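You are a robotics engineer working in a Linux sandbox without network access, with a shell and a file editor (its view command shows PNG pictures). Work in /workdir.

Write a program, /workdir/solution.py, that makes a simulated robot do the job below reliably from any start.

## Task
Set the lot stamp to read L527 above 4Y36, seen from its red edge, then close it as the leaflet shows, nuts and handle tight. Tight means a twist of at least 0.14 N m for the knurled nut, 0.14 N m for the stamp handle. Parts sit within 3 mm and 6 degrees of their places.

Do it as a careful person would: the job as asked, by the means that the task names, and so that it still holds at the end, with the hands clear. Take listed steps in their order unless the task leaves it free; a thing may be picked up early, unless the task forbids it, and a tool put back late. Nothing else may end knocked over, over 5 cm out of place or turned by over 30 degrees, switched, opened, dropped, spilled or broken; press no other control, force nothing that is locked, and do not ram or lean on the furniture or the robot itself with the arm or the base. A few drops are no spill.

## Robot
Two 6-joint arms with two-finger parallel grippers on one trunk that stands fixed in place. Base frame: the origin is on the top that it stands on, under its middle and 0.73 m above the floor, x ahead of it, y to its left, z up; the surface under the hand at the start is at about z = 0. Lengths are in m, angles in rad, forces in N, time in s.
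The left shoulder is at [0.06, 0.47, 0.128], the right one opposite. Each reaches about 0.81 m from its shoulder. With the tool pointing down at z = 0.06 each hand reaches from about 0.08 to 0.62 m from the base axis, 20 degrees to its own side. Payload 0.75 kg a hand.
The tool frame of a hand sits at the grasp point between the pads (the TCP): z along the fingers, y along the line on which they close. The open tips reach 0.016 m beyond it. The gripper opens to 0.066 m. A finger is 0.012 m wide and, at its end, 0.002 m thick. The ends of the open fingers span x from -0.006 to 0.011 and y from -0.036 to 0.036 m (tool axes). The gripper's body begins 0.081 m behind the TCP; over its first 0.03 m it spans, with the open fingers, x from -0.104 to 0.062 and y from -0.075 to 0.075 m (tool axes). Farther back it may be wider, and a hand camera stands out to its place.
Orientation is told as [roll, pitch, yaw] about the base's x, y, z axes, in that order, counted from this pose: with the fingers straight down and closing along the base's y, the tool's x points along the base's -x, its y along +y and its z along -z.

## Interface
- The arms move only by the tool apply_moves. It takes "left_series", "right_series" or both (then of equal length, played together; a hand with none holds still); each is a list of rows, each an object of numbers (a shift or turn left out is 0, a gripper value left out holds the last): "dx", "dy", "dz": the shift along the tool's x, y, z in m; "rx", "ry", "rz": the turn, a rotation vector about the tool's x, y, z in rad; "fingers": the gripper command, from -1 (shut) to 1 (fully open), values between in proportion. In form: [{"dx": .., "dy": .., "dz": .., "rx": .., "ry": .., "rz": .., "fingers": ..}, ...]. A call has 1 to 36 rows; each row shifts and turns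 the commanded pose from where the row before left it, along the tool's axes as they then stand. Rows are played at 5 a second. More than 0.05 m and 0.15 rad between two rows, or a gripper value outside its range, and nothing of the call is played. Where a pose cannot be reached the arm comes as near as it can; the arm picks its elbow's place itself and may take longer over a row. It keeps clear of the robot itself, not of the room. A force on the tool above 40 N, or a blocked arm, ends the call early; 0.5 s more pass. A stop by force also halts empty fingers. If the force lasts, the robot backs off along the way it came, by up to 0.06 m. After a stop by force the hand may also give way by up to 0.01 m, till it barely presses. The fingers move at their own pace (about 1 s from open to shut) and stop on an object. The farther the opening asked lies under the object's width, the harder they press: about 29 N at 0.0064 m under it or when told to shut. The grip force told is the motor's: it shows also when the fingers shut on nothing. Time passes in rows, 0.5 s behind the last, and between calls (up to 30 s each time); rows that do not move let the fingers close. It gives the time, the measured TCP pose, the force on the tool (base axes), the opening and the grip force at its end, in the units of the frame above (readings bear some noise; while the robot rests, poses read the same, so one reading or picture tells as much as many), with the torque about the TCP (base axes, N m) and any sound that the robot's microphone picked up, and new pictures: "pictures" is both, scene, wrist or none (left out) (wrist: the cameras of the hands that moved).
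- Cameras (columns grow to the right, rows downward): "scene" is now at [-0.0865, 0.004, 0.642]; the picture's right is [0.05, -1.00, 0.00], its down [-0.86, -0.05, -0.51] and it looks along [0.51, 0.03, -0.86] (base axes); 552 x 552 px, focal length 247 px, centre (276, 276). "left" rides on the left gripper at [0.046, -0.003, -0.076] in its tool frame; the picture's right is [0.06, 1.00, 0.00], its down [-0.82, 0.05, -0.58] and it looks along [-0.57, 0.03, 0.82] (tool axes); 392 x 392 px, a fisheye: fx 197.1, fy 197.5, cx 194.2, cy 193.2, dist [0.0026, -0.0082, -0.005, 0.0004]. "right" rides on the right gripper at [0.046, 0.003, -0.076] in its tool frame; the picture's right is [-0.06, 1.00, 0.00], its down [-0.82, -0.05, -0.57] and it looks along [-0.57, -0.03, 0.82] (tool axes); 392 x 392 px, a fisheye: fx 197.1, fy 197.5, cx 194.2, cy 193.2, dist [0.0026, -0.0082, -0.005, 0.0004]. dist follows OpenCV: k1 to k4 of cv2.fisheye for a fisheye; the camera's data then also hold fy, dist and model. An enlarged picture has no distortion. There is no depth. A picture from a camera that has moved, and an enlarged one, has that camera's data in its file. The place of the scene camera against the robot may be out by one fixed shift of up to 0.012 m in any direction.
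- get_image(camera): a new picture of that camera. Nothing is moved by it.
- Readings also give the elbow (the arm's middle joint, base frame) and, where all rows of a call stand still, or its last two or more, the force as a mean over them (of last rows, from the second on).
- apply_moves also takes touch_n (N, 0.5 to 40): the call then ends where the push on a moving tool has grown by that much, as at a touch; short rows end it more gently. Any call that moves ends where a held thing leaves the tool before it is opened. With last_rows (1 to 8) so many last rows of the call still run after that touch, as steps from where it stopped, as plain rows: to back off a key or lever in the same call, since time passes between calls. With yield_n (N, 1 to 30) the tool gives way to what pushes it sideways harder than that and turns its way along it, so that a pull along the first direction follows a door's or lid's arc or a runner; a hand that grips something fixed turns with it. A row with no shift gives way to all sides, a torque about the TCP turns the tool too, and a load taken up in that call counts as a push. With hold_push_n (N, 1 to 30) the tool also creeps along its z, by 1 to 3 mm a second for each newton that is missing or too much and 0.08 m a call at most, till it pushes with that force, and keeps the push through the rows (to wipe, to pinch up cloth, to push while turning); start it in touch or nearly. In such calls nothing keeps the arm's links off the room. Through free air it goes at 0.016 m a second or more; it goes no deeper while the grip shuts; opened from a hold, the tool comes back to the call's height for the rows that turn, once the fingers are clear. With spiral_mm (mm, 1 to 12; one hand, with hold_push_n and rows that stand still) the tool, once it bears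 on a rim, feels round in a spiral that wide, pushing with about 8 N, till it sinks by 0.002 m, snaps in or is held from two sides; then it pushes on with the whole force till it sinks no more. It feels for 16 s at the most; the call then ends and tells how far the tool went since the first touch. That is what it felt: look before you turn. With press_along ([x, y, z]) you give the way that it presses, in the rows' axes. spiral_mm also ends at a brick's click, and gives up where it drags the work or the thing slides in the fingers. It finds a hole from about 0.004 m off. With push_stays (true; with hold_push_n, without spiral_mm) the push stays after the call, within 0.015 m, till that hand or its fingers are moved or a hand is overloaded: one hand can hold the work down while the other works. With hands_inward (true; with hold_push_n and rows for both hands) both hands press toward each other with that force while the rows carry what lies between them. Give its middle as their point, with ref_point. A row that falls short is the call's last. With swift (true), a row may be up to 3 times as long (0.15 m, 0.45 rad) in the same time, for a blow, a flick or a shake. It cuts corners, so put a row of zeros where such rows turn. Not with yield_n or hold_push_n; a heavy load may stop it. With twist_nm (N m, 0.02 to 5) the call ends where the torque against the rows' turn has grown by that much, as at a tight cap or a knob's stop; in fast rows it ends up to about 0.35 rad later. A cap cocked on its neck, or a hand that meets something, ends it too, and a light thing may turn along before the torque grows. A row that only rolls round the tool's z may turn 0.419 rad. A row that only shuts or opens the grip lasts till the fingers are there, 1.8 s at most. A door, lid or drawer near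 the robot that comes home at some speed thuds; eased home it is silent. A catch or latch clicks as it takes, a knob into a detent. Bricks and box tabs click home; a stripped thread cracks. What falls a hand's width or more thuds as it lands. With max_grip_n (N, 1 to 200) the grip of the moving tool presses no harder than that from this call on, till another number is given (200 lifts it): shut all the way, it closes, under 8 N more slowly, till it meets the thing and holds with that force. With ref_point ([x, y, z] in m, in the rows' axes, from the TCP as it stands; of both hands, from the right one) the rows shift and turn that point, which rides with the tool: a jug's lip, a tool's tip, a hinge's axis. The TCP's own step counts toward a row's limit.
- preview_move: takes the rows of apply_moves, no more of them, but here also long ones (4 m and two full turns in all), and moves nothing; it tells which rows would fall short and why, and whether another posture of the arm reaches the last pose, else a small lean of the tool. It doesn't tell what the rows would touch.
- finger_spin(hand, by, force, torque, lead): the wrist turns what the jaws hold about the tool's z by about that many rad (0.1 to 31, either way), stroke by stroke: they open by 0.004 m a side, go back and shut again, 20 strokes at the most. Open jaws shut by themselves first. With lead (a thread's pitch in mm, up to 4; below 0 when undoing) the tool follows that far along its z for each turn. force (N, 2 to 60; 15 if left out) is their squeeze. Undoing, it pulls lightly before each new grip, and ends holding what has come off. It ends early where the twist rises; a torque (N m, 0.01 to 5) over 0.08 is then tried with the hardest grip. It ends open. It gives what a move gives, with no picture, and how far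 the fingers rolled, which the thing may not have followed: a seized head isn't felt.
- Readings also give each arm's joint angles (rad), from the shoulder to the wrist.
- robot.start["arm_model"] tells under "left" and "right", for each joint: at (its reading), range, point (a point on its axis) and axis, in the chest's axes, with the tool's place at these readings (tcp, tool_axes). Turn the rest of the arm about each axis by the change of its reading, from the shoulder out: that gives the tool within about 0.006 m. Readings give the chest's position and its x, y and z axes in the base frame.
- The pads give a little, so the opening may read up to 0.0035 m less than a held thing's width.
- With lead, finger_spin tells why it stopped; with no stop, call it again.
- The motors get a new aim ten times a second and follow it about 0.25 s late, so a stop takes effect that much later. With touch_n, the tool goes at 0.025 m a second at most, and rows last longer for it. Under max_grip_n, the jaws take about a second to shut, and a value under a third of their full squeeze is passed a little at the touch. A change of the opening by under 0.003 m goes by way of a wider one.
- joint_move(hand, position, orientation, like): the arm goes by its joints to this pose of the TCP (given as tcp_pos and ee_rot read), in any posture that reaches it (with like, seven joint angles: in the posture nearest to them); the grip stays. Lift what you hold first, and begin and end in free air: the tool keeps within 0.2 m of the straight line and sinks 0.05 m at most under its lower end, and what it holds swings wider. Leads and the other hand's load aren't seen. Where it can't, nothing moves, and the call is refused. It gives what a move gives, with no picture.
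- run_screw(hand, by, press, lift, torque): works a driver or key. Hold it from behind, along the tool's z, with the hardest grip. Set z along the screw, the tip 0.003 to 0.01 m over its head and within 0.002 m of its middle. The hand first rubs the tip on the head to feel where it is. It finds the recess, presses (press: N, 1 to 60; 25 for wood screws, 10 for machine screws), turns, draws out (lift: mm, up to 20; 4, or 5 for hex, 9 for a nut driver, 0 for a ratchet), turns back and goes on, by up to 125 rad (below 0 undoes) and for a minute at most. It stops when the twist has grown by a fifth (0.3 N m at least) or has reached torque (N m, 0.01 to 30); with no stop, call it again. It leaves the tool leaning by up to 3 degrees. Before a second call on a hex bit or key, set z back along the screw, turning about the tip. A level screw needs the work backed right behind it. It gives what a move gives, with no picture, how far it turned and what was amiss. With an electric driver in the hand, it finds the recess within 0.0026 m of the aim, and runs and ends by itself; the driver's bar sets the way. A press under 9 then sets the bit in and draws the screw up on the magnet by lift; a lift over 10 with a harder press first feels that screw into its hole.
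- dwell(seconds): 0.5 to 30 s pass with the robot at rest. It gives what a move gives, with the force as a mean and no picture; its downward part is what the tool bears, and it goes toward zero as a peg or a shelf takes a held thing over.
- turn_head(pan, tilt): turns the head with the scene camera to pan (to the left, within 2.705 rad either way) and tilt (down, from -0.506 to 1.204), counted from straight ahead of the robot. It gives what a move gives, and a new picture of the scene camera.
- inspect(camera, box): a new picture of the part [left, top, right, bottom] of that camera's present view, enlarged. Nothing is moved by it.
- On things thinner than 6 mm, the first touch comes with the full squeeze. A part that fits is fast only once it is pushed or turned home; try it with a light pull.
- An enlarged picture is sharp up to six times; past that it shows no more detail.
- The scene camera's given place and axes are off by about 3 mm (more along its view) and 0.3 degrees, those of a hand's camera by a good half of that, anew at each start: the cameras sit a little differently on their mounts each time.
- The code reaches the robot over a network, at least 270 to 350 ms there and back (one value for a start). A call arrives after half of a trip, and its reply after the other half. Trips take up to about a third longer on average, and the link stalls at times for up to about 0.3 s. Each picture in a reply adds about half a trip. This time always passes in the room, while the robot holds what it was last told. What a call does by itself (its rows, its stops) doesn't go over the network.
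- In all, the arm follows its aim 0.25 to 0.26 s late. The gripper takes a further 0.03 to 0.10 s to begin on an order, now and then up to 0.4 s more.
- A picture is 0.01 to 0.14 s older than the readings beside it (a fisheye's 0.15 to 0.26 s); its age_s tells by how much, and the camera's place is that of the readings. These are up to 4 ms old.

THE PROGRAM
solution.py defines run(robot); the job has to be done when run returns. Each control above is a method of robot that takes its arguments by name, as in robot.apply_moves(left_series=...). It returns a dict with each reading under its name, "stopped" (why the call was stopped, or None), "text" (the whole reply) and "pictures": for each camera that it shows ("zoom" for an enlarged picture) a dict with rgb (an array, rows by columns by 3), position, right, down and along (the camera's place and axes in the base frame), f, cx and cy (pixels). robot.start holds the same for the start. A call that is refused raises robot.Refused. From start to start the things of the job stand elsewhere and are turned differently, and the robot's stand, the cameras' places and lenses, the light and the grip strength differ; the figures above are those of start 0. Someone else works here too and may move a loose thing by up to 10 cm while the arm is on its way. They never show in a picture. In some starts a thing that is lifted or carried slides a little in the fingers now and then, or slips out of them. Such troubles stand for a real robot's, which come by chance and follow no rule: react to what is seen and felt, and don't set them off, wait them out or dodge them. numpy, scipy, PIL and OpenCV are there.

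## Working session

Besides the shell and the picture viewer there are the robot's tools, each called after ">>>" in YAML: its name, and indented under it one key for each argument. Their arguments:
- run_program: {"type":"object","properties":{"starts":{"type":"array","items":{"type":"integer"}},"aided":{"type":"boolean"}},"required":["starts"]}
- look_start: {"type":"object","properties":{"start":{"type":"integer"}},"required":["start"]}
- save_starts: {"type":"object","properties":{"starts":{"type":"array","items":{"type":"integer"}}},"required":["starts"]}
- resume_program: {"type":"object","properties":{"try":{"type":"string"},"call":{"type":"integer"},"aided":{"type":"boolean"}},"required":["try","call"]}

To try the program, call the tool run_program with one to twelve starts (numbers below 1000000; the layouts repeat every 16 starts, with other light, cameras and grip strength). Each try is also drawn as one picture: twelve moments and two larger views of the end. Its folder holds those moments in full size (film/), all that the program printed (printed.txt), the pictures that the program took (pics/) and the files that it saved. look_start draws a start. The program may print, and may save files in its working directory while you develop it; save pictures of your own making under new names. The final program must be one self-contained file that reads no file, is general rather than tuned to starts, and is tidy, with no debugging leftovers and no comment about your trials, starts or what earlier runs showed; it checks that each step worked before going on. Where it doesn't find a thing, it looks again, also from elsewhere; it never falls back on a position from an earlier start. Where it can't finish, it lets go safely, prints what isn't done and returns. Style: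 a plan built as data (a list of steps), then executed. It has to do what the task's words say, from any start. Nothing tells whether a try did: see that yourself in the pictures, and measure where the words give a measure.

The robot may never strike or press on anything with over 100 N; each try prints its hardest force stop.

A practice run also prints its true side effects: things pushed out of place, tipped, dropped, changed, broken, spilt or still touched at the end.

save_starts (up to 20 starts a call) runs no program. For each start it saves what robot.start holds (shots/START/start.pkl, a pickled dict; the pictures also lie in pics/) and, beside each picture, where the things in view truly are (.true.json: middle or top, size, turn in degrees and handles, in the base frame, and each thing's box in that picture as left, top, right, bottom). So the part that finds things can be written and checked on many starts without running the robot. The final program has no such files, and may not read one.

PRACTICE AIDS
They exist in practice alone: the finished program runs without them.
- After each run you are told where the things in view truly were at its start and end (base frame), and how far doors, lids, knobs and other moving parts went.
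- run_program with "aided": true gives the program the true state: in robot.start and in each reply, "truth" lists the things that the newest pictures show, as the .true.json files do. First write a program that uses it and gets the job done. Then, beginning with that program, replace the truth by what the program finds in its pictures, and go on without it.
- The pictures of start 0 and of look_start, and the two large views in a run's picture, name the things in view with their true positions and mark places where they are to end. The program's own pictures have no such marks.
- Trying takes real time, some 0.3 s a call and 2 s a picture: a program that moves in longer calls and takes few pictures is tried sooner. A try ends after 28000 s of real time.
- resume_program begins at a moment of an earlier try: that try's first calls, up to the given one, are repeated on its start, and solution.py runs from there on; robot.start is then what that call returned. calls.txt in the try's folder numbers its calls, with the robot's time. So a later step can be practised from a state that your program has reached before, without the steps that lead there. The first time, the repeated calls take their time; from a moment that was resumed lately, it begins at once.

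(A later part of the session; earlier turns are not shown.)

```bash
cd /workdir; cat src/d_arm.py src/e_bench.py src/e_signs.py
```

```text
# ---------------------------------------------------------------- the arms

DOWN = np.diag([-1.0, 1.0, -1.0])
FULL_OPENING = 0.066


class Setback(Exception):
    """A step did not go as meant; it can be tried again after a fresh look."""


class Snug(Setback):
    """A turn ended because the twist grew."""


def pointing(position, yaw, lean=(0, 0, 0)):
    return pose(position, rot(lean) @ rot(yaw * Z) @ DOWN)


class Linkage:
    """The kinematics of one arm, from the model that the robot gives of itself."""

    JOINTS = [0, 1, 3, 4, 5, 6]

    def __init__(self, model, chest):
        self.axes = unit(np.array(model["axis"])[self.JOINTS])
        self.points = np.array(model["point"])[self.JOINTS] + chest
        self.limits = np.array(model["range"])[self.JOINTS]
        self.tool = pose(model["tcp"] + chest, Rotation.from_matrix(np.array(model["tool_axes"]).T).as_matrix())
        self.tool, self.points, self.axes = self.chain(-np.array(model["at"])[self.JOINTS])
        self.shoulder, elbow, wrist = self.points[[1, 2, 4]]
        self.upper, self.fore = elbow - self.shoulder, wrist - elbow
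        self.wrist = carry(inv(self.tool), wrist)

    def chain(self, q):
        T, points, axes = np.eye(4), [], []
        for angle, point, axis in zip(q, self.points, self.axes):
            points.append(carry(T, point))
            axes.append(T[:3, :3] @ axis)
            turn = rot(angle * axis)
            T = T @ pose(point - turn @ point, turn)
        return T @ self.tool, np.array(points), np.array(axes)

    def forward(self, q):
        return self.chain(q)[0]

    def jacobian(self, q, point=None):
        T, points, axes = self.chain(q)
        return np.hstack([np.cross(axes, (T[:3, 3] if point is None else point) - points), axes]).T

    def slack(self, T):
        """How much farther the wrist could be stretched from the shoulder."""
        return norm(self.upper) + norm(self.fore) - norm(carry(T, self.wrist) - self.shoulder)

    def rough(self, T):
        """The elbow-up joint angles for a tool pose, in closed form."""
        x, y, z = carry(T, self.wrist) - self.shoulder
        a, b, span = norm(self.upper), norm(self.fore), norm([x, y, z])
        rise = np.arctan2(z, np.hypot(x, y))
        upper = rise + np.arccos(np.clip((a * a + span * span - b * b) / (2 * a * span), -1, 1))
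        fore = rise - np.arccos(np.clip((b * b + span * span - a * a) / (2 * b * span), -1, 1))
        q = np.zeros(6)
        q[0] = np.arctan2(y, x) * np.sign(self.axes[0, 2])
        q[1] = np.arctan2(self.upper[2], self.upper[0]) - upper
        q[2] = np.arctan2(self.fore[2], self.fore[0]) - fore - q[1]
        along = unit(self.fore)
        basis = np.stack([along, Y, np.cross(along, Y)], axis=1)
        arm = rot(q[0] * self.axes[0]) @ rot((q[1] + q[2]) * Y)
        hand = basis.T @ arm.T @ T[:3, :3] @ self.tool[:3, :3].T @ basis
        q[3] = np.arctan2(hand[1, 0], -hand[2, 0]) * np.sign(self.axes[3] @ along)
        q[4] = np.arccos(np.clip(hand[0, 0], -1, 1))
        q[5] = np.arctan2(hand[0, 1], hand[0, 2]) * np.sign(self.axes[5] @ along)
        return q

    def inverse(self, T):
        q = self.rough(T)
        for _ in range(2):
            jacobian = self.jacobian(q)
            q += np.linalg.solve(jacobian.T @ jacobian + 1e-5 * np.eye(6), jacobian.T @ gap(T, self.forward(q)))
        return q


class Friction:
    """Tracks by how much each joint's command has to lead it: an offset and a half-width."""

    USUAL = np.array([2.5, 15, 6.3, 2.2, 3.4, 2.6]) * 1e-3

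    def __init__(self):
        self.state = np.c_[np.zeros(6), self.USUAL]
        self.doubt = np.array([np.diag([8e-3, 0.2 * width]) ** 2 for width in self.state[:, 1]])

    def lead(self, direction, reach):
        offset, width = self.state.T.copy()
        offset[1] -= 0.05 * (reach - 0.35)
        width[1] += 0.02 * (reach - 0.35)
        return offset + direction * width

    def forget(self, amount):
        self.doubt[:, 0, 0] += np.square(amount)
        self.doubt[:, 1, 1] += np.square(np.minimum(amount, 0.5e-3))

    def learn(self, direction, reach, seen):
        surprise = seen - self.lead(direction, reach)
        for j in np.flatnonzero(direction):
            row = np.array([1, direction[j]])
            gain = self.doubt[j] @ row / (row @ self.doubt[j] @ row + 1.6e-3 ** 2)
            self.state[j] += gain * surprise[j]
            self.doubt[j] -= np.outer(gain, row @ self.doubt[j])
        self.state[:, 1] = self.state[:, 1].clip(0.4 * self.USUAL, 1.5 * self.USUAL + 5e-3)


class Arm:
    """One arm with its camera. Poses are true ones: the readings mended by the calibration."""

    def __init__(self, robot, name):
        self.robot, self.name = robot, name
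        start = robot.start
        self.links = Linkage(start["arm_model"][name], np.array(start["chest position"]))
        self.friction = Friction()
        self.offsets = np.zeros(6)
        self.take(start)
        self.command, self.command_known = self.reading, False
        self.lens = start["pictures"][name]
        self.read_mount = self.seen_mount = self.mount = inv(self.reading) @ camera_pose(self.lens)
        self.mount_doubt = 1.5 * MM

    def take(self, reply):
        def value(key):
            return np.array(reply[f"{self.name}_{key}"])

        self.reply = reply
        self.reading = pose(value("tcp_pos"), Rotation.from_euler("xyz", value("ee_rot")).as_matrix() @ DOWN)
        self.opening, self.twist = float(value("gripper_width")), value("wrist_torque")[2]
        self.q = self.links.inverse(self.reading)

    @property
    def tool(self):
        return self.links.forward(self.q + self.offsets)

    def joints_for(self, T):
        return self.links.inverse(T) - self.offsets

    def reach_at(self, q):
        return norm((self.links.chain(q)[1][4] - self.links.shoulder)[:2])

    def reaches(self, T, margin=1.0):
        q = self.links.rough(T) - self.offsets
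        low, high = self.links.limits.T
        return (self.links.slack(T) > 0.012 * margin and abs(q[3]) < 2.2 and q[4] > 0.25
                and np.all((q > low + 0.1 * margin) & (q < high - 0.1 * margin)))

    def send(self, commands, opening=None, rest=0, **options):
        """Play commanded poses as rows, then rest for some rows."""
        rows = []
        for target in commands:
            start, way = self.command, gap(target, self.command)
            count = int(max(norm(way[:3]) / 0.048, norm(way[3:]) / 0.145)) + 1
            for i in range(count):
                following = nudged(start, way * (i + 1) / count)
                step = inv(self.command) @ following
                rows.append(dict(zip(("dx", "dy", "dz", "rx", "ry", "rz"), map(float, gap(step, np.eye(4))))))
                self.command = following
        rows += [{} for _ in range(rest)]
        if opening is not None:
            rows[0]["fingers"] = float(np.clip(2 * opening / FULL_OPENING - 1, -1, 1))
        for i in range(0, len(rows), 36):
            self.take(self.robot.apply_moves(**{f"{self.name}_series": rows[i:i + 36]}, **options))
            if self.reply["stopped"]:
                self.command, self.command_known = self.reading, False
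                self.friction.forget(0.01)
                trouble = Snug if "torque grew" in str(self.reply["stopped"]) else Setback
                raise trouble(f"the {self.name} arm {self.reply['stopped']}")

    def renew_command(self):
        """Rows count from the commanded pose; where that is not known, set it anew."""
        if not self.command_known:
            T = self.reading
            angles = Rotation.from_matrix(T[:3, :3] @ DOWN).as_euler("xyz")
            self.take(self.robot.joint_move(hand=self.name, position=T[:3, 3].tolist(), orientation=angles.tolist()))
            self.command, self.command_known = T, True

    def drive(self, postures, free=True, rest=1, **options):
        """Follow joint postures, with the command leading each joint by its friction."""
        start = last = self.q
        direction, commands = np.zeros(6), []
        for q in postures:
            moving = np.abs(q - last) > 0.6e-3
            direction, last = np.where(moving, np.sign(q - last), direction), np.where(moving, q, last)
            aim = last + self.friction.lead(direction, self.reach_at(q))
            commands.append(self.links.forward(aim))
        self.send(commands, rest=rest, **options)
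        travel = np.abs(last - start)
        self.friction.forget(np.minimum(0.7e-3 + 0.02 * travel.max(), 4e-3) * (direction != 0))
        if free and self.command_known:
            stuck = (travel > 1.2e-3) & (np.abs(self.q - start) < 0.3 * travel)
            self.friction.learn(direction, self.reach_at(self.q), aim - self.q + 3e-3 * stuck * direction)

    def line(self, target, step=0.015, start=None):
        start = self.tool if start is None else start
        way = gap(target, start)
        count = int(max(norm(way[:3]) / step, norm(way[3:]) / 0.1)) + 1
        shares = np.r_[0.15, np.arange(1, count + 1)] / count
        return [nudged(start, way * share) for share in shares]

    def follow(self, poses, **options):
        self.drive([self.joints_for(T) for T in poses], **options)

    def go(self, target, step=0.015, **options):
        self.follow(self.line(target, step), **options)

    def settle(self, target, within=0.8 * MM, tries=3):
        for _ in range(tries):
            miss = gap(target, self.tool)
            if norm(miss[:2]) < within and abs(miss[2]) < 1.5 * within and norm(miss[3:]) < 0.7 * DEG:
                break
            self.follow([target])

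    def trim(self, point, miss):
        """Shift a point of the tool a little sideways, and turn it, with the fine wrist joints alone."""
        change, level = np.zeros(6), [0, 1, 5]
        change[3:] = np.linalg.solve(self.links.jacobian(self.q, point)[level, 3:], miss[level])
        self.drive([self.q + change], rest=0)

    def set_fingers(self, opening, **options):
        self.send([], opening=opening, rest=2, **options)

    def zoom(self, points, margin=8):
        """An enlarged picture of this hand's camera that frames the given points."""
        local = carry(inv(self.tool @ self.mount), points)
        off_axis = np.minimum(np.arctan2(norm(local[:, :2]), local[:, 2]), 52 * DEG)
        pixels = [self.lens["cx"], self.lens["cy"]] + self.lens["f"] * unit(local[:, :2]) * off_axis[:, None]
        size = len(self.lens["rgb"])
        half = np.clip(np.ptp(pixels, axis=0).max() / 2 + margin, size / 10, 0.31 * size)
        middle = np.clip((pixels.min(0) + pixels.max(0)) / 2, 0.07 * size + half, 0.93 * size - half)
        box = [int(v) for v in np.r_[middle - half, middle + half]]
        picture = self.robot.inspect(camera=self.name, box=box)["pictures"]["zoom"]
        self.reading = camera_pose(picture) @ inv(self.read_mount)
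        self.q = self.links.inverse(self.reading)
        return picture

    def look(self, points):
        picture = self.zoom(points)
        view = View(picture, self.tool @ self.mount, blur=1.0 if picture["f"] < 700 else 1.3)
        for finger in Fingers(self.opening).skin([16, -42]) + Fingers(self.opening).skin([-42, -50, -56, -65]):
            view.blank(carry(self.tool, finger), 3 + 0.004 * view.f)
        return view

    def find_fingers(self):
        """Tell from the fingers' silhouette where the camera sits on its mount."""
        fingers = Fingers(self.opening)
        view = View(self.zoom(carry(self.tool, fingers.points)), self.read_mount, blur=1.0)
        view.smooth = np.minimum(view.smooth, 110)
        spread = [2 * MM] * 3 + [1e-4] * 3
        starts = [pose(np.array(shift) * MM) for shift in itertools.product((-2, 2), repeat=3)]
        fit = max((refine(view, fingers, T, spread, reach=0.03 * view.f, prior=np.eye(4)) for T in starts),
                  key=lambda fit: fit.match)
        if fit.match > 0.6:
            self.seen_mount = self.mount = inv(fit.pose) @ self.read_mount
            self.mount_doubt = 0.3 * MM
        return fit.match > 0.6

    def viewing(self, point, distance, yaw, lean=(0, 0, 0), ahead=12 * DEG):
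        """The tool pose from which the camera has a point at that distance, ahead of straight below it."""
        T = pointing([0, 0, 0], yaw, lean)
        return pose(point - carry(T, self.mount[:3, 3] + distance * rot(-ahead * Y) @ Z)) @ T

    def bearing(self, point):
        x, y = point[:2] - self.links.shoulder[:2]
        return np.arctan2(y, x)

    def calibrate(self, sightings, prior, spread):
        """Find the joints' offsets and the camera's place from fits of one thing at rest; gives its pose."""
        doubt = np.r_[np.array([2, 2, 2, 3, 3, 4]) * DEG, [self.mount_doubt] * 3, [0.2 * DEG] * 3, spread]
        floor = np.diag([0.25 * MM] * 3 + [0.12 * DEG] * 3) ** 2
        seen = [(q, inv(camera) @ fit.pose,
                 np.linalg.cholesky(np.linalg.inv(np.linalg.inv(fit.information) + floor)).T)
                for q, camera, fit in sightings]

        def unpack(x):
            x = x * doubt
            return x[:6], nudged(np.eye(4), x[6:12]) @ self.seen_mount, nudged(prior, x[12:])

        def misses(x):
            offsets, mount, T = unpack(x)
            return np.concatenate([x] + [weight @ gap(self.links.forward(q + offsets) @ mount @ local, T)
                                         for q, local, weight in seen])

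        result = least_squares(misses, np.zeros(18), loss="soft_l1", f_scale=3, max_nfev=15)
        self.offsets, self.mount, T = unpack(result.x)
        return T, np.sqrt(np.mean(result.fun[18:] ** 2))


# ---------------------------------------------------------------- the things on the bench

PAD = np.array([3.8, 0, 11]) * MM
UPRIGHT, ANY_WAY = (0, 0, 0), range(0, 360, 30)


class Kind:
    """A sort of part: its shape, how it can rest, where it is held, and how it goes into the stamp."""

    def __init__(self, name, shape, rests, bulk, width=(), hold=(), ways=(), turns=(0,),
                 lead_in=0, thread=0, pitch=0):
        self.name, self.shape = name, shape
        self.bulk = bulk                           # the share of its height at which most of it shows
        self.width = np.array(width) * MM          # across its x and y, where it is held
        self.hold = np.array(hold) * MM            # the point that goes between the fingers
        self.turns = np.array(turns) * DEG         # the turns that leave it looking the same
        self.lead_in = lead_in * MM                # how high over its seat it first meets the stamp
        self.thread = thread * MM                  # how high over its seat it has to be turned from
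        self.pitch = pitch * MM / (2 * np.pi)      # how far it sinks for each radian
        self.round = len(turns) > 2
        points = shape.points[::3]
        self.skin = np.r_[points, points[points[:, 2] < shape.low[2] + 1e-6] * [1, 1, 0]]
        self.rests = [(self.laid(rot(np.array(tilt) * DEG)), np.array(yaws) * DEG) for tilt, yaws in rests]
        self.grips = np.array([self.grip(way * DEG, lean * DEG) for way in ways for lean in range(0, 360, 15)])

    def laid(self, axes):
        """The pose with these axes in which the part touches the ground."""
        return pose(-(self.skin @ axes[2]).min() * Z, axes)

    def grip(self, way, lean):
        """The part's pose in the tool's axes, for fingers that close in some direction and lean about it."""
        across = rot(way * Z) @ X
        along = rot(lean * across) @ -Z
        axes = np.stack([np.cross(across, along), across, along], axis=1)
        return inv(pose(self.hold - axes @ PAD, axes))

    def span(self, grip):
        """The part's width between the fingers."""
        return self.width[np.abs(grip[..., 1, :2]).argmax(-1)]


FRAMES = Kind("frame", FRAME, [(UPRIGHT, range(0, 180, 3))], bulk=0.3)
TYPES = Kind("type", TYPE, [(UPRIGHT, range(0, 180, 10)), ((90, 0, 0), range(0, 360, 10)),
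                            ((0, 90, 0), range(0, 360, 10)), ((180, 0, 0), range(0, 180, 10))],
             bulk=0.65, width=(18, 22), hold=(0, 0, 21.5), ways=(0, 90, 180, 270), lead_in=12.5)
PLATES = Kind("back plate", PLATE, [(UPRIGHT, range(0, 180, 3))], bulk=0.2, width=(26, 26),
              hold=(0, 0, 14), ways=ANY_WAY, turns=(0, 180), lead_in=18.5)
NUTS = Kind("nut", NUT, [(UPRIGHT, [0]), ((0, 90, 0), range(0, 360, 12))], bulk=0.5, width=(22, 22),
            hold=(0, 0, 8), ways=ANY_WAY, turns=ANY_WAY, lead_in=12.5, thread=6, pitch=1)
HANDLES = Kind("handle", HANDLE, [(UPRIGHT, [0]), ((0, 82, 0), range(0, 360, 10))], bulk=0.55, width=(38, 38),
               hold=(0, 0, 41), ways=ANY_WAY, turns=ANY_WAY, lead_in=11.5, thread=5, pitch=1.25)


class Place(collections.namedtuple("Place", "kind position sign", defaults=[None])):
    """Where a part belongs, in millimetres along the frame's axes."""

    def poses(self, frame):
        return [frame.pose @ flat(np.array(self.position) * MM, turn) for turn in self.kind.turns]


def tilt_of(T):
    return angle_between(T[:3, 2], Z)


class Thing:
    """A part as last seen."""

    def __init__(self, kind, T, sign=None):
        self.kind, self.shape, self.sign = kind, kind.shape, sign
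        self.scouted = False                       # whether a hand's camera has had a look at it
        self.seat = None                           # once it is fitted, its pose in the frame's axes
        self.thread_left = kind.thread
        self.place(T)

    def __str__(self):
        return f"{self.kind.name} {self.sign}" if self.sign else self.kind.name

    def place(self, T):
        """Note a new pose; a round thing that lies is given the one with its y axis level."""
        if self.kind.round and 40 * DEG < tilt_of(T) < 140 * DEG:
            level = unit(np.cross(Z, T[:3, 2]))
            T = pose(T[:3, 3], np.stack([np.cross(level, T[:3, 2]), level, T[:3, 2]], axis=1))
        self.pose = T

    @property
    def middle(self):
        return carry(self.pose, self.shape.middle)


class Bench:
    """All that is known to stand on the bench."""

    def __init__(self):
        self.things, self.boards, self.fixtures, self.robot_parts = [], [], [], [(MAST, np.eye(4))]
        self.frame = None

    def bodies(self, skip=()):
        return [(thing.shape, thing.pose) for thing in self.things if thing not in skip]

    def bodies_near(self, point, skip=(), reach=0.17):
        return [(shape, T) for shape, T in self.bodies(skip) if norm(T[:3, 3] - point) < reach]

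    @property
    def stamp(self):
        return [thing for thing in self.things if thing.seat is not None]

    @property
    def loose(self):
        return [thing for thing in self.things if thing.seat is None]

    @property
    def cover(self):
        """The part of the stamp that shows best from above."""
        return next((thing for thing in self.stamp if thing.kind is PLATES), self.frame)

    def move_stamp(self, part, T):
        """Note where the stamp stands, from the pose of one of its parts."""
        T = T @ inv(part.seat)
        for thing in self.stamp:
            thing.pose = T @ thing.seat

    def shift(self, by):
        """Move all that only the head has seen."""
        self.boards, self.fixtures = ([(shape, pose(by) @ T) for shape, T in bodies]
                                      for bodies in (self.boards, self.fixtures))
        for thing in self.loose:
            thing.pose = pose(by) @ thing.pose

    def room(self, points, skip=(), most=0.04):
        """How far each point lies from everything that stands on the bench, up to most."""
        room = np.full(len(points), most)
        fixed = [body for body in self.boards + self.fixtures + self.robot_parts if body[0] not in skip]
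        for shape, T in self.bodies(skip) + fixed:
            corners = carry(T, shape.corners)
            near = np.all((points > corners.min(0) - most) & (points < corners.max(0) + most), axis=1)
            if near.any():
                room[near] = np.minimum(room[near], shape.distance(carry(inv(T), points[near])))
        return room

    def floor_at(self, point, skip=()):
        """The height of whatever a thing at this place would rest on."""
        column = np.c_[np.tile(point[:2], (41, 1)), np.arange(41) * MM]
        return column[self.room(column, skip) < 0.5 * MM, 2].max(initial=0)

    def height_near(self, points, skip=(), reach=0.14):
        """The top of the tallest loose thing that stands, or may have been moved, under some points."""
        return max([0.04] + [carry(T, shape.corners)[:, 2].max() for shape, T in self.bodies(skip)
                             if norm(points[:, :2] - T[:2, 3]).min() < reach + shape.high[0]])


# ---------------------------------------------------------------- telling the parts in a picture

SIGN_ART = {"L5274Y": """
    .##+........ .+########.. ...+####+... .#########+. ......###+.. ##+......##+
    .##+........ .+########.. ..########.. .#########+. .....+###+.. +##.....+##+
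    .##+........ .+##........ .+##+..+##+. .......+##+. .....####+.. .##+....##+.
    .##+........ .+##........ .+##....##+. .......+#+.. ....##+##+.. .+##+..+##..
    .##+........ .+##........ ........##+. ......+##... ...+#+.##+.. ..##+..##+..
    .##+........ .+#######+.. .......+##.. ......##+... ...##..##+.. ..+##+###...
    .##+........ .+########.. ......+##+.. .....+##.... ..##+..##+.. ...+####+...
    .##+........ .+++...+##+. .....+##+... .....##+.... .+#+...##+.. ....###+....
    .##+........ ........###. ....###+.... ....+##..... .##....##+.. ....+##+....
    .##+........ ........###. ...###+..... ....##+..... +##########+ ....+##.....
    .##+........ .+++....###. ..###+...... ...+##+..... +##########+ ....+##.....
    .###........ .###+..+##+. .+##+....... ...+##...... ......+##+.. ....+##.....
    .##########+ .+########.. .#########+. ...###...... .......##+.. ....+##.....
    .##########+ ..+#####+... .##########. ...###...... .......##+.. ....+##.....
""", "3689M": """
    ...#####+... ...+####+... ..+######... ..+#####+... ............
    ..########.. ..+#######.. .+###++###.. .+###+###+.. ###.....+##+
    .###...+##.. ..##+..+##+. .###...+##.. .###...###.. ###+....###+
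    .+++...+##+. .+##........ .###...+##+. .##+....##+. ####....###+
    .......+##.. .+##........ .+##...+##.. .##+....##+. ##+#...+#+#+
    ......+##+.. .##+.+##+... ..###++##+.. .##+...+##+. ##+#+..##+#+
    ....+###+... .#########.. ...#####+... .###+..###+. ##.#+..#++#+
    ....+####+.. .###+..+##+. .+##+.+###.. ..########+. ##.##.+#.+#+
    .......+##+. .###....###. .##+....##+. ...+##+.##+. ##.+#+##.+#+
    ........##+. .###....###. .##+....##+. ........##+. ##..###+.+#+
    .##+....##+. .+##....###. .##+....##+. ..++...+##.. ##..###..+#+
    .###...+##+. ..##+..+##+. .###...+##+. .+##..+##+.. ##..+##..+#+
    .+########.. ..+#######.. .+#######+.. ..#######... ++...+....+.
    ..+#####+... ...+####+... ...+####+... ...+###+.... ............
"""}


def sign_template(rows):
    """An underlined sign as printed on a type's back, at two pixels to the millimetre."""
    ink = np.pad([[".+#".index(mark) for mark in row] for row in rows + [mark * 12 for mark in "..+#"]], [(1,), (2,)])
    return -cv2.GaussianBlur(cv2.resize(ink.astype(np.float32), None, fx=2, fy=2), (0, 0), 0.7)


SIGNS = {sign: sign_template(art.split()[i::len(signs)]) for signs, art in SIGN_ART.items()
         for i, sign in enumerate(signs)}
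LEGIBLE = 0.75
GOOD_MATCH = {FRAME: 0.4, TYPE: 0.38, PLATE: 0.38, NUT: 0.35, HANDLE: 0.25, STUD: 0.35}


def read_sign(view, T):
    """How well the back of a type matches a sign, that sign, and the pose in which it reads upright."""
    if unit(view.eye - T[:3, 3]) @ T[:3, 2] < 0.35:
        return 0, None, T
    back = np.dstack(np.broadcast_arrays(np.arange(-9.75, 10, 0.5), np.arange(11.75, -12, -0.5)[:, None], 28)) * MM
    readings = []
    for turn in np.arange(4) * 90 * DEG:
        turned = T @ flat([0, 0, 0], turn)
        face = cv2.GaussianBlur(view.colours(carry(turned, back)).mean(-1), (0, 0), 0.7)
        face /= cv2.blur(cv2.morphologyEx(face, cv2.MORPH_CLOSE, np.ones((11, 11))), (5, 5)) + 1
        for sign, template in SIGNS.items():
            _, score, _, (column, row) = cv2.minMaxLoc(cv2.matchTemplate(face, template, cv2.TM_CCOEFF_NORMED))
            readings.append((score, sign, turned @ pose(np.array([column - 4, 4 - row, 0]) * 0.5 * MM)))
    return max(readings, key=lambda reading: reading[0])


def spread_in(axes, shifts, turns):
    """A covariance of poses, from standard deviations in millimetres and degrees along some axes."""
    root = np.kron(np.eye(2), axes[:3, :3]) * np.r_[np.array(shifts) * MM, np.array(turns) * DEG]
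    return root @ root.T


def at_rest(height=1.0, lean=0.3):
    return spread_in(np.eye(3), (4, 4, height), (lean, lean, 5))


def measure(view, shape, guesses, reach, spread, others=(), keep=2):
    """The best fit of a shape near any of the guessed poses."""
    wide = max(4, 1.2 * MM * view.scale(carry(guesses[0], shape.middle)))
    fits = [refine(view, shape, T, spread, others, wide) for _, T in sweep(view, shape, guesses, reach, others, keep)]
    fit = max(fits, key=lambda fit: fit.match, default=Fit(guesses[0]))
    return refine(view, shape, fit.pose, spread, others) if fit.match else fit


def recognise(view, kind, pixel, floor, reach, spread, others=()):
    """The part of some kind that shows near a pixel, in whichever way it rests, and how sure that is."""
    found = []
    for rest, yaws in kind.rests:
        top = carry(rest, kind.shape.middle) * [1, 1, 0] + carry(rest, kind.shape.corners)[:, 2].max() * kind.bulk * Z
        there = view.ground(pixel, floor + top[2])
        guesses = [flat(there, yaw) @ pose(-top) @ rest for yaw in yaws]
        fit = measure(view, kind.shape, guesses, reach, spread, others, keep=3)
        score, sign, T = read_sign(view, fit.pose) if kind is TYPES else (0, None, None)
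        if score > LEGIBLE:
            fit = refine(view, TYPE, T, spread, others)
            found.append((Thing(kind, fit.pose, sign), fit.match + score))
            if tilt_of(T) < 20 * DEG and fit.match > GOOD_MATCH[TYPE]:
                break
        else:
            found.append((Thing(kind, fit.pose), fit.match))
    return max(found, key=lambda entry: entry[1])
```

```bash
cd /workdir; cat src/f_survey.py
```

```text
# ---------------------------------------------------------------- the view from the head

BENCH_LOW, BENCH_HIGH = np.array([-0.08, -0.74]), np.array([0.80, 0.74])
OVERHEAD_SCALE = 1800


def lens_matrix(picture):
    return np.array([[picture["f"], 0, picture["cx"] - 0.5], [0, picture["f"], picture["cy"] - 0.5], [0, 0, 1]])


def overhead(robot):
    """Enlarged pictures of the whole bench, joined into one as if the head looked straight down."""
    wide = robot.turn_head(pan=0, tilt=0.95)["pictures"]["scene"]
    camera = pose(wide["position"], np.stack([-Y, -X, -Z], axis=1))
    cy, cx = (BENCH_HIGH - camera[:2, 3]) * OVERHEAD_SCALE
    height, width = ((BENCH_HIGH - BENCH_LOW) * OVERHEAD_SCALE).astype(int)
    joined = dict(f=camera[2, 3] * OVERHEAD_SCALE, cx=cx, cy=cy)

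    def warped(picture, image, how=cv2.INTER_CUBIC):
        turn = camera[:3, :3].T @ camera_pose(picture)[:3, :3]
        return cv2.warpPerspective(image, lens_matrix(joined) @ turn @ np.linalg.inv(lens_matrix(picture)),
                                   (width, height), flags=how)

    backdrop = warped(wide, wide["rgb"])
    joined["rgb"] = backdrop.astype(np.float32)
    size = len(wide["rgb"])
    spots = np.array([(x, y, 0) for x in np.arange(-0.04, 0.79, 0.02) for y in np.arange(-0.68, 0.69, 0.02)
                      if x > 0.12 or abs(y) < 0.42])
    pixels = View(wide, camera_pose(wide)).project(spots).clip(0, size - 1)
    stride = size // 6 - 2
    for corner in np.unique((pixels - pixels.min(0)) // stride, axis=0) * stride + pixels.min(0):
        left, top = np.minimum(corner, size - size // 6).astype(int).tolist()
        tile = robot.inspect(camera="scene", box=[left, top, left + size // 6, top + size // 6])["pictures"]["zoom"]
        inside = warped(tile, np.pad(np.ones((size - 6, size - 6), np.uint8), 3), cv2.INTER_NEAREST) > 0
        colours = warped(tile, tile["rgb"])[inside]
        joined["rgb"][inside] = colours * (backdrop[inside].mean(0) / colours.mean(0))
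    return View(joined, camera)


class Survey:
    """One look over the bench. Warmth is a colour scale: 0 on the bench top, -1 on grey, over 0 on wood and brass."""

    def __init__(self, view, shoulders, shift):
        self.view = view
        logs = np.log(cv2.GaussianBlur(view.rgb, (0, 0), 1.3) + 4)
        height, width = view.clear.shape
        middle = np.s_[height // 4::8, width // 6:-width // 6:8]
        red, green, blue = np.moveaxis(logs, -1, 0)
        warmth, redness = (tint - np.median(tint[middle]) for tint in (red - blue, red - green))
        grey = -np.percentile(warmth[middle], 5)
        self.warmth, self.redness = warmth / grey, redness / grey
        self.tint = View(dict(rgb=np.dstack([100 * np.exp(self.warmth.clip(-1, 0.6)) - 30] * 3), f=view.f,
                              cx=view.centre[0] + 0.5, cy=view.centre[1] + 0.5), view.camera, blur=1.5)
        self.place_camera(shoulders)
        self.view.camera = self.tint.camera = pose(shift) @ view.camera
        self.top = self.bench_top()
        stump = MAST.points[MAST.points[:, 2] < 0.06]
        self.open = (self.top > 0) & ~self.silhouette(np.r_[stump, stump - 0.3 * X])
        for shoulder in shoulders:
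            for part in (ARM_BASE.points[:, 2] < 0.01, norm(ARM_BASE.points[:, :2]) < 0.1):
                self.open &= ~self.silhouette(ARM_BASE.points[part] + shoulder * [1, 1, 0])

    def place_camera(self, shoulders):
        """Mend the camera's given place by the arms' foot plates, which stand where the shoulders are."""
        feet = Lines([ARM_FOOT * [1, np.sign(y), 1] + [x, y, 0] for x, y, _ in shoulders], spacing=4)
        spread = spread_in(np.eye(3), (10, 10, 8), (0.05, 0.05, 0.4))
        fit = measure(self.tint, feet, [pose(z * MM * Z) for z in (0, -5, 5, -10, 10)], 0.025, spread)
        if fit.match > 0.5:
            self.view.camera = self.tint.camera = inv(fit.pose) @ self.view.camera

    def bench_top(self):
        _, labels, stats, _ = cv2.connectedComponentsWithStats(np.uint8(self.share(self.warmth > -0.3, 25) > 0.97))
        top = np.zeros(labels.shape, np.uint8)
        largest = np.uint8(labels == 1 + stats[1:, cv2.CC_STAT_AREA].argmax())
        cv2.fillConvexPoly(top, cv2.convexHull(cv2.findNonZero(largest)), 1)
        return np.uint8(self.share(top, 18) > 0.01)

    @staticmethod
    def share(mask, size):
        """The share of a mask within squares of some millimetres."""
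        return cv2.blur(np.float32(mask), (int(size * MM * OVERHEAD_SCALE) | 1,) * 2)

    def patches(self, mask, size, least, apart):
        """The pixels round which a mask is densest, the best first."""
        density = self.share(self.share(mask & self.open, size), size / 3)
        for _ in range(30):
            _, best, _, pixel = cv2.minMaxLoc(density)
            if best < least:
                break
            yield np.array(pixel, float)
            cv2.circle(density, pixel, int(apart * MM * OVERHEAD_SCALE), 0, -1)

    def silhouette(self, points, margin=0):
        mask = np.zeros(self.top.shape, np.uint8)
        hull = cv2.convexHull(np.rint(self.view.project(points)).astype(np.int32))
        cv2.fillConvexPoly(mask, hull, 1)
        cv2.polylines(mask, [hull], True, 1, 2 * margin + 1)
        return mask > 0

    def bare(self, covered):
        """The part of a white or grey thing's silhouette in which nothing warmer shows."""
        return covered & (self.warmth < np.percentile(self.warmth[covered], 25) + 0.25)

    def outlined(self, shape, point, reach):
        """Fit a flat outline that stands about square to the robot."""
        guesses = [flat(point * [1, 1, 0], yaw * DEG) for yaw in sorted(np.arange(-15, 16, 1.5), key=abs)]
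        return measure(self.tint, shape, guesses, reach, at_rest(0.1, 0.02), keep=3)

    def fixtures(self):
        """The wall behind the bench and the leaflet, whose drawings are left out of the picture from here on."""
        far_edge = self.view.ground(np.array([self.top.shape[1] / 2, self.top.any(1).argmax()]), 0)
        found = [(WALL, pose(far_edge))]
        for pixel in itertools.islice(self.patches(self.warmth < -0.5, 180, 0.7, 200), 1):
            fit = self.outlined(LEAFLET_FOOT, self.view.ground(pixel, 0) - 0.1 * X, 0.22)
            fit = self.outlined(LEAFLET_FOOT, fit.pose[:3, 3], 0.02)
            if fit.match > 0.4:
                found.append((LEAFLET, fit.pose @ LEAFLET_LEAN))
                sheet = self.silhouette(carry(fit.pose @ LEAFLET_LEAN, LEAFLET.corners[:4]), 2)
                self.open &= ~self.bare(sheet) & (self.share(sheet, 50) < 0.999)
        return found

    def boards(self):
        fits = [self.outlined(BOARD, self.view.ground(pixel, 0), 0.06)
                for pixel in itertools.islice(self.patches(self.warmth > 0.12, 270, 0.35, 260), 2)]
        boards = [fit.pose for fit in fits if fit.match > 0.3]
        boards.sort(key=lambda T: -measure(self.view, RAILS, [T], 0.003, at_rest(0.1, 0.02)).match)
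        return [(BOARD, T) for T in boards] + [(RAILS, T) for T in boards[:1]]

    def find(self, kind, pixel, reach, bench):
        """Recognise a part at the height of what lies under it."""
        loose = [thing for thing in bench.loose if thing.kind is not PLATES]
        floor = bench.floor_at(self.view.ground(pixel, 0.004 + kind.bulk * kind.shape.high[2]), loose + [RAILS])
        spread = at_rest(4, 4) if kind is PLATES else at_rest(0.5)
        return recognise(self.view, kind, pixel, floor * (kind is not FRAMES), reach, spread)

    def red_edge(self, T):
        strip = np.c_[np.linspace(-70, 70, 30), np.full(30, -44.5), np.full(30, 13)] * MM
        return np.mean(sample(self.redness, self.view.project(carry(T, strip))) > 0.3)

    def greys(self):
        return itertools.islice(self.patches(self.warmth < -0.6, 75, 0.5, 85), 4)

    def frame(self, bench, stamp):
        fits = []
        for pixel in self.greys():
            T = self.find(FRAMES, pixel, 0.05, bench)[0].pose
            for turned in (T, T @ flat([0, -2.9 * MM, 0], np.pi)):
                fitted = [(thing.shape, turned @ thing.seat) for thing in stamp[1:]]
                fit = measure(self.view, FRAME, [turned], 0.005, at_rest(0.5), fitted)
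                if fit.match > 0.35 and self.red_edge(fit.pose) > 0.25:
                    fits.append(fit)
        return [Thing(FRAMES, fit.pose) for fit in sorted(fits, key=lambda fit: -fit.match)]

    def marks(self, kind):
        """Where a kind's colour shows; the size and density of its patches; how far off their middle it may be."""
        if kind is PLATES:
            return self.warmth < -0.6, 70, 0.5, 0.05
        if kind is HANDLES:
            return (self.redness > 0.25) & (self.redness > 0.3 * self.warmth), 30, 0.6, 0.025
        if kind is NUTS:
            return (self.warmth > 0.65) & (self.redness < 0.5 * self.warmth), 18, 0.25, 0.012
        return self.warmth < -0.3, 17, 0.5, 0.018

    def parts(self, kind, bench):
        """The parts of one kind, apart from the things already on the bench, the surest first."""
        colour, size, least, reach = self.marks(kind)
        free = np.ones(self.top.shape, bool)
        for thing in bench.things:
            covered = self.silhouette(carry(thing.pose, thing.shape.points), 3)
            free &= ~(self.bare(covered) if thing.kind in (FRAMES, PLATES) and kind is not PLATES else covered)
        parts = []
        for _ in range(2):
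            pixels = self.patches(free & colour, size, least, 1.3 * size)
            found = [self.find(kind, pixel, reach, bench) for pixel in pixels]
            for thing, sureness in sorted(found, key=lambda entry: -entry[1]):
                points = carry(thing.pose, thing.shape.points)
                covered = self.silhouette(points)
                if (sureness > GOOD_MATCH[kind.shape] and bench.room(thing.middle[None])[0] > 0
                        and (colour & free)[covered].mean() > 0.6 * least):
                    parts.append(thing)
                    free &= ~covered
                    if kind is not PLATES:
                        self.view.blank(points, 2)
        return parts
```

```bash
cd /workdir; cat src/g_hand.py
```

```text
# ---------------------------------------------------------------- what one hand can do

PARKING = [(0.22, 0.55, 0.3), (0.02, 0.72, 0.32)]
SEARCH_PATTERN = [[(0, 0), (0, 0)], [(0, 0), (0.7, 0), (-0.7, 0)], [(0, 0), (0, 0.7), (0, -0.7)],
                  [(0.8, 0.8), (-0.8, -0.8), (0.8, -0.8), (-0.8, 0.8)], [(1.5, 0), (-1.5, 0), (0, 1.5), (0, -1.5)]]


class Hand(Arm):
    """An arm that knows the bench and what it holds; grip is the held thing's pose in the tool's axes."""

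    def __init__(self, robot, name, bench):
        super().__init__(robot, name)
        self.bench = bench
        self.held, self.grip = None, None
        self.idle_twists = [0.03]
        bench.robot_parts.append((ARM_BASE, pose(self.links.shoulder * [1, 1, 0])))

    # -- getting about

    @staticmethod
    @functools.lru_cache(None)
    def hull(opening_mm):
        """Points on the hand, and the room that each of them should be left."""
        heights = [16, 12, 8, 4, 0, -5, -11, -18, -26, -34, -42, -56, -68]
        points = np.concatenate(Fingers(opening_mm * MM).skin(heights) + [PALM.points])
        return points, np.interp(points[:, 2], [-0.08, 0.016], [4 * MM, 1 * MM])

    def room_at(self, T, opening, skip=(), load=False):
        points, wanted = self.hull(round(opening / MM))
        if load and self.held:
            skin = carry(self.grip, self.held.kind.skin)
            points, wanted = np.r_[points, skin], np.r_[wanted, np.zeros(len(skin))]
        points = carry(T, points)
        return np.min(np.minimum(self.bench.room(points, (self.held, *skip)), points[:, 2]) - wanted)

    def lifted(self, T, floor):
        """T raised till the hand and its load are above a floor, and drawn in till it is in reach."""
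        points = self.hull(round(self.opening / MM))[0]
        if self.held:
            points = np.r_[points, carry(self.grip, self.held.kind.skin)]
        T = raised(T, max(0, floor - carry(T, points)[:, 2].min()))
        inward = rot(self.bearing(carry(T, self.links.wrist)) * Z) @ -X
        return pose(inward * 1.2 * max(0, 0.008 - self.links.slack(T))) @ T

    def arc(self, start, end, draw_in=0, ahead=0):
        """Poses that swing round the shoulder, bent in or ahead midway, with the wrist's joints turning evenly."""
        q0, q1 = self.links.rough(start), self.links.rough(end)
        polar = np.array([[norm((T[:3, 3] - self.links.shoulder)[:2]), self.bearing(T[:3, 3]), T[2, 3]]
                          for T in (start, end)])
        turn = np.abs(q1 - q0)
        length = norm(gap(end, start)[:3]) + draw_in + 2 * ahead
        count = int(max(length / 0.025, (turn[0] + turn[3:].max()) / 0.12)) + 2
        poses = []
        for share in np.interp(np.arange(1, count + 1), [0, 1, count - 1, count], [0, 0.4 / count, 1 - 0.4 / count, 1]):
            radius, bearing, z = polar[0] + share * (polar[1] - polar[0])
            bend = np.sin(np.pi * share) ** 0.5
            radius -= min(draw_in, max(0, radius - 0.25)) * bend
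            position = self.links.shoulder * [1, 1, 0] + radius * rot(bearing * Z) @ X + z * Z + ahead * bend * X
            poses.append(pose(position, self.links.forward(q0 + share * (q1 - q0))[:3, :3]))
        return poses

    def ways_to(self, target):
        start = self.tool
        if norm(gap(target, start)[:2]) < 0.03 and np.abs(self.joints_for(target) - self.q).max() < 0.7:
            yield self.line(target)
        under = np.array([T[:3, 3] for T in self.arc(start, target)])
        for extra, bend in itertools.product((0.015, 0.05, 0.12), [(0, 0), (0.08, 0), (0, 0.04), (0.18, 0), (0, 0.1)]):
            floor = self.bench.height_near(under, [self.held]) + extra
            up, over = self.lifted(start, floor), self.lifted(target, floor)
            across = [self.lifted(T, floor) for T in self.arc(up, over, *bend)]
            yield self.line(up, 0.02) + across + self.line(target, start=over)

    def travel(self, target, opening=None):
        """Go to a pose over whatever stands between."""
        widest = max(self.opening, opening or 0)
        wanted = min([8 * MM] + [self.room_at(T, widest, load=True) - MM for T in (self.tool, target)])
        for poses in self.ways_to(target):
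            if all(self.reaches(T, 0.1) and self.room_at(T, widest, load=True) > wanted for T in poses[2:]):
                return self.follow(poses, opening=opening, rest=2)
        raise Setback(f"the {self.name} hand found no free way")

    def park(self, place=PARKING[0]):
        position = np.array(place) * [1, np.sign(self.links.shoulder[1]), 1]
        if norm(self.tool[:3, 3] - position) > 0.04:
            self.travel(pointing(position, 0))

    # -- looking

    def viewpoint(self, point, distance, yaws=(0, 50, -50, 100, -100, 150, -150), lean=(0, 0, 0), floor=0):
        """The first free pose for looking down at a point; yaws and lean count from the arm's bearing."""
        bearing = self.bearing(point)
        for out, yaw in itertools.product((0, 10, 20, 30, -15, 40), yaws):
            T = self.viewing(point, distance, bearing + yaw * DEG, rot(bearing * Z) @ (lean - out * DEG * Y))
            T = self.lifted(T, floor) if self.links.slack(T) > -0.02 else T
            if self.reaches(T, 0.5) and self.room_at(T, FULL_OPENING) > 0.02:
                return T
        return None

    def hover(self, thing):
        T = self.viewpoint(thing.middle, 0.15 + 0.7 * thing.shape.high.max())
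        if T is None:
            raise Setback(f"the {self.name} hand cannot get over the {thing}")
        self.travel(T, opening=0.05)

    def look_round(self, shape, T, reach):
        points = carry(T, shape.points[::5])
        return self.look(np.concatenate([points + reach * way for way in (X, -X, Y, -Y)]))

    def hiding(self, thing):
        if self.held:
            self.held.pose = self.tool @ self.grip
        return self.bench.bodies_near(thing.middle, [thing])

    def scout(self, thing):
        """Go over a loose thing, and tell afresh how it rests and which sign it bears."""
        self.hover(thing)
        view = self.look_round(thing.shape, thing.pose, 0.022)
        floor = carry(thing.pose, thing.kind.skin)[:, 2].min()
        spread = at_rest(4, 4 if thing.kind is PLATES else 1)
        seen, sureness = None, GOOD_MATCH[thing.shape]
        for z in floor + np.array([0, -7, 7, -14]) * MM:
            if z > -4 * MM and sureness % 1 < 1.7 * GOOD_MATCH[thing.shape]:
                found = recognise(view, thing.kind, view.project(thing.middle), z, 0.018, spread, self.hiding(thing))
                seen, sureness = max((seen, sureness), found, key=lambda entry: entry[1])
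        if seen is None:
            raise Setback(f"the {thing} is not where it was")
        thing.pose, thing.sign, thing.scouted = seen.pose, seen.sign, True

    def examine(self, thing, reach, turn, spread):
        """Measure a thing at rest that should be within reach and turn of where it was last seen."""
        view = self.look_round(thing.shape, thing.pose, reach)
        step = 1.5 * MM / norm(thing.shape.high - thing.shape.middle)
        count = 0 if thing.kind.round and tilt_of(thing.pose) < 0.3 else int(turn / step)
        guesses = [pose(thing.middle, rot(k * step * Z)) @ pose(-thing.middle) @ thing.pose
                   for k in sorted(range(-count, count + 1), key=abs)]
        fit = measure(view, thing.shape, guesses, reach, spread, self.hiding(thing))
        if fit.match < GOOD_MATCH[thing.shape] or fit.count < 30:
            raise Setback(f"the {thing} is not where it was")
        thing.place(fit.pose)
        return view

    def examine_stamp(self):
        bench = self.bench
        bench.move_stamp(bench.frame, flat(bench.frame.pose[:3, 3] * [1, 1, 0], yaw_of(bench.frame.pose)))
        self.examine(bench.cover, 0.01, 4 * DEG, at_rest(0.6, 0.15))
        bench.move_stamp(bench.cover, bench.cover.pose)

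    def examine_held(self):
        """Measure how the held thing sits in the fingers, in which it may have slid."""
        self.check_hold()
        shape = self.held.shape
        view = self.look_round(shape, self.tool @ self.grip, 5 * MM)
        spread = spread_in(self.tool, (2, 0.5, 1.5), (1.5, 3, 1.5))
        slides = [pose(PAD + drop * MM * Z, rot(lean * DEG * Y)) @ pose(-PAD) @ self.grip
                  for lean in (0, -8, 8, -18, 18) for drop in (0, 5)]
        fit = measure(view, shape, [self.tool @ grip for grip in slides], 6 * MM, spread)
        steady = refine(view, shape, fit.pose, spread, prior=self.tool @ self.grip)
        if fit.match < 0.8 * GOOD_MATCH[shape]:
            raise Setback(f"the {self.held} sits badly in the fingers")
        self.grip = inv(self.tool) @ (steady if steady.match > fit.match - 0.04 else fit).pose

    # -- taking and leaving

    def holds(self):
        if self.held and self.opening < self.held.kind.span(self.grip) - 9 * MM:
            self.held = None
        return self.held is not None

    def check_hold(self):
        thing = self.held
        if not self.holds():
            raise Setback(f"the {thing} has left the fingers")

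    def pick(self, thing, grip, side_room):
        """Take a thing so that it has the given pose in the tool's axes, and lift it clear."""
        span = thing.kind.span(grip)
        over = inv(grip) @ pose((carry(grip, thing.shape.points)[:, 2].min().clip(-0.015) - 0.026) * Z)
        self.travel(self.lifted(thing.pose @ over @ pose(-0.012 * Z), 0), opening=span + 2 * side_room)
        for reach, turn in (0.012, 12 * DEG), (0.004, 0):
            self.examine(thing, reach, turn, at_rest(3, 2 if thing.kind is PLATES else 0.5))
            self.go(thing.pose @ over, rest=2)
        self.settle(thing.pose @ over, within=0.2 * side_room, tries=2)
        target = thing.pose @ inv(grip)
        self.go(target, step=0.008)
        self.settle(target, within=0.8 * MM)
        if norm(gap(target, self.tool)[:3]) > 4 * MM:
            raise Setback(f"the fingers did not get round the {thing}")
        self.set_fingers(0)
        if not -5 * MM < self.opening - span < 2.5 * MM:
            raise Setback(f"the fingers did not close squarely on the {thing}")
        self.held, self.grip = thing, inv(self.tool) @ thing.pose
        self.grip[1, 3] -= carry(self.grip, thing.kind.hold)[1]
        self.friction.forget(0.005)
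        self.rise(0.02)

    def rise(self, height):
        self.go(self.lifted(raised(self.tool, height), 0), step=0.008)
        self.renew_command()

    def let_go(self):
        """Ease any push, open a little and draw back along the fingers."""
        if self.held:
            self.held.place(self.tool @ self.grip)
        self.drive([self.q])
        self.held = None
        self.set_fingers(self.opening + 0.012)
        self.go(self.lifted(self.tool @ pose(-0.035 * Z), 0), step=0.008, rest=2)
        self.renew_command()

    def set_down(self, T, look=True):
        self.travel(self.lifted(raised(T, 0.025) @ inv(self.grip), 0))
        if look:
            self.examine_held()
        self.go(raised(T, 0.007) @ inv(self.grip), step=0.008)
        self.go(raised(T, -0.003) @ inv(self.grip), step=0.003, free=False)
        self.check_hold()
        thing = self.held
        self.let_go()
        thing.place(T)
        thing.scouted = thing.kind is not TYPES or thing.sign is not None

    # -- fitting a held part into the stamp

    def sight(self, place):
        """Look past the held part at the stamp, and give the part's pose at its place."""
        def seat():
            return min(place.poses(self.bench.frame), key=lambda T: norm(gap(T, self.tool @ self.grip)[3:]))

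        self.examine_held()
        self.examine_stamp()
        if place.kind is NUTS:
            fit = measure(self.look_round(STUD, seat(), 0.008), STUD, [seat()], 1.5 * MM,
                          spread_in(np.eye(3), (0.6, 0.6, 0.1), (0.1, 0.1, 0.1)), [(NUT, self.held.pose)])
            if fit.match > GOOD_MATCH[STUD]:
                return fit.pose
        return seat()

    def lowering(self, z):
        """The posture in which the shoulder alone has brought the held part's foot to some height."""
        foot = (self.tool @ self.grip)[:3, 3]
        return self.q + np.eye(6)[1] * (z - foot[2]) / self.links.jacobian(self.q, foot)[2, 1]

    def aim(self, mouth):
        """Hold the part just over a pose, so that lowering it from the shoulder takes it there."""
        over = raised(mouth, 3.5 * MM) @ inv(self.grip)
        self.go(over, step=0.008)
        self.settle(over, within=1.2 * MM, tries=2)
        for _ in range(8):
            landing = self.links.forward(self.lowering(mouth[2, 3]) + self.offsets) @ self.grip
            miss = gap(mouth, landing)
            miss[5] *= not self.held.kind.round
            if norm(miss[:2]) < 0.3 * MM and abs(miss[5]) * self.held.shape.high[0] < 0.25 * MM:
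                break
            self.trim(landing[:3, 3], 0.8 * miss)

    def push_home(self, seat):
        """Lower the part for as long as it gives way; tells whether it went all the way in."""
        def height():
            return (self.tool @ self.grip)[2, 3] - seat[2, 3]

        kind = self.held.kind
        self.drive(np.linspace(self.q, self.lowering(seat[2, 3] + kind.lead_in - 5 * MM), 5)[1:], free=False)
        before = kind.lead_in
        while kind.thread + 1 * MM < height() < before - 1.5 * MM:
            before = height()
            self.go(raised(seat, max(before - 8 * MM, kind.thread - 3 * MM)) @ inv(self.grip), step=0.003, free=False)
        if height() < kind.thread + 2.5 * MM:
            self.examine_held()
        return height() < kind.thread + 3 * MM

    def insert(self, place, seat):
        kind = place.kind
        for offsets in SEARCH_PATTERN:
            aside = 1.5 * (carry(self.grip, kind.skin)[:, 0].max() - PAD[0])
            over = raised(seat, kind.lead_in + 0.018 + aside / 2) @ inv(self.grip)
            self.travel(self.lifted(pose(-aside * unit(over[:3, 0] * [1, 1, 0])) @ over, 0))
            seat = self.sight(place)
            if not self.reaches(seat @ inv(self.grip), 0.3):
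                raise Setback(f"the place of the {self.held} is out of reach")
            self.go(raised(seat, kind.lead_in + 0.01) @ inv(self.grip))
            for offset in offsets:
                self.aim(seat @ pose(np.r_[np.array(offset) * MM, kind.lead_in]))
                if self.push_home(seat):
                    return self.let_go()
                self.go(raised(self.tool, seat[2, 3] + kind.lead_in + 4 * MM - (self.tool @ self.grip)[2, 3]))
        raise Setback(f"the {self.held} does not go in")

    def sits(self, thing, place):
        """Look whether a part is in its place, and bears the right sign the right way round."""
        self.examine_stamp()
        seat = min(place.poses(self.bench.frame), key=lambda T: norm(gap(T, thing.pose)[3:]))
        seat = raised(seat, thing.thread_left)
        view = self.look_round(thing.shape, seat, 0.006)
        fit = measure(view, thing.shape, [seat, raised(seat, 0.008)], 0.005, at_rest(3, 1), self.hiding(thing))
        miss = gap(fit.pose, seat)
        if thing.kind is TYPES:
            score, sign, upright = read_sign(view, fit.pose)
            if score < LEGIBLE or sign != place.sign or norm(gap(upright, seat)[3:]) > 6 * DEG:
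                return False
        return fit.match > GOOD_MATCH[thing.shape] and norm(miss[:2]) < 3 * MM and miss[2] < 4 * MM

    # -- turning the nuts and the handle

    @property
    def roll(self):
        """How far the hand is turned clockwise from the arm's bearing."""
        return wrap(self.bearing(carry(self.tool, PAD)) - yaw_of(self.tool[:3, :3] @ DOWN))

    def upright(self, thing, roll, press=0):
        """The tool's pose round a threaded part, at some roll of the wrist."""
        point = carry(thing.pose, thing.kind.hold) - press * Z
        return pointing(point, self.bearing(point) - roll) @ pose(-PAD)

    def rolls(self, thing):
        """The longest run of wrist rolls through which this hand can turn a part."""
        rolls = np.linspace(-2.6, 2.6, 41)
        poses = [self.upright(thing, roll) for roll in rolls]
        low = [other for other in self.bench.stamp if other is thing or other.kind is not HANDLES]
        runs, count = ndimage.label([self.reaches(T, 0.1) and self.room_at(T, 0.05, low) > 4 * MM for T in poses])
        return max((rolls[runs == i + 1] for i in range(count)), key=len, default=[])

    def reach_round(self, thing, roll):
        """Bring the open fingers from elsewhere to both sides of a threaded part."""
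        self.travel(self.lifted(self.upright(thing, roll, -0.04), 0), opening=thing.kind.width[0] + 0.014)
        self.track(thing, 0.012)
        self.go(self.upright(thing, roll), step=0.008, rest=2)

    def track(self, thing, reach):
        """Measure how high a threaded part stands, and whether the stamp has crept under it."""
        before = thing.pose
        self.examine(thing, reach, 0, at_rest(3, 0.1))
        shift = gap(thing.pose, before)[:3]
        thing.seat = raised(thing.seat, shift[2])
        self.bench.move_stamp(thing, pose(shift) @ before)

    def regrip(self, thing, roll):
        if self.opening < thing.kind.width[0] + 0.005:
            self.drive([self.q])
            self.set_fingers(thing.kind.width[0] + 0.014)
            self.follow([self.upright(thing, back) for back in np.r_[np.arange(self.roll, roll, -0.14), roll]], rest=2)
        self.track(thing, 0.005)
        self.settle(self.upright(thing, roll), within=0.6 * MM)
        self.set_fingers(0)
        if abs(self.opening - thing.kind.width[0]) > 5 * MM:
            raise Setback(f"the fingers did not close on the {thing}")

    def stroke(self, thing, rolls, press, **options):
        """Turn a gripped part through some rolls; tells whether it ran freely."""
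        start = self.roll
        try:
            self.follow([self.upright(thing, roll, press) for roll in rolls], free=False, **options)
            return True
        except Snug:
            return False
        finally:
            sunk = (self.roll - start) * thing.kind.pitch
            thing.thread_left -= sunk
            thing.pose, thing.seat = raised(thing.pose, -sunk), raised(thing.seat, -sunk)

    def run_down(self, thing, place, short):
        """Turn a part, stroke by stroke, till it is snug or that far short of its seat."""
        kind, rolls = thing.kind, self.rolls(thing)
        self.reach_round(thing, rolls[0])
        for _ in range(int(2.5 * kind.thread / kind.pitch / np.ptp(rolls))):
            self.regrip(thing, rolls[0])
            seen = thing.seat[2, 3] - place.position[2] * MM
            thing.thread_left = min(kind.thread, max(thing.thread_left, seen - 2.5 * MM))
            end = min(rolls[-1], rolls[0] + (thing.thread_left - short) / kind.pitch)
            if self.stroke(thing, np.r_[rolls[rolls < end], end], 2.5 * MM, rest=2, twist_nm=0.08):
                self.idle_twists.append(self.twist)
                if end < rolls[-1]:
                    return self.let_go()
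            elif thing.thread_left < 2 * MM:
                return self.let_go()
            else:
                self.stroke(thing, rolls[rolls < self.roll + 0.13][::-1], 2.5 * MM)
        raise Setback(f"the {thing} does not run down")

    def tighten(self, thing, twist):
        """Turn a part on by small steps till the wrist twice feels that much more twist than in free turns."""
        rolls = self.rolls(thing)
        first = max(rolls[0], min(0, rolls[-1] - 2))
        self.reach_round(thing, first)
        for _ in range(5):
            self.regrip(thing, first)
            felt = [twist]
            while self.roll < rolls[-1] and len(felt) < 50:
                self.stroke(thing, [self.roll + np.interp(felt[-1], [0.03, twist], [0.2, 0.05])], 3 * MM, rest=4)
                felt.append(self.twist - max(0.03, np.median(self.idle_twists)))
                if min(felt[-2:]) > twist:
                    return self.let_go()
        raise Setback(f"the {thing} does not get tight")
```

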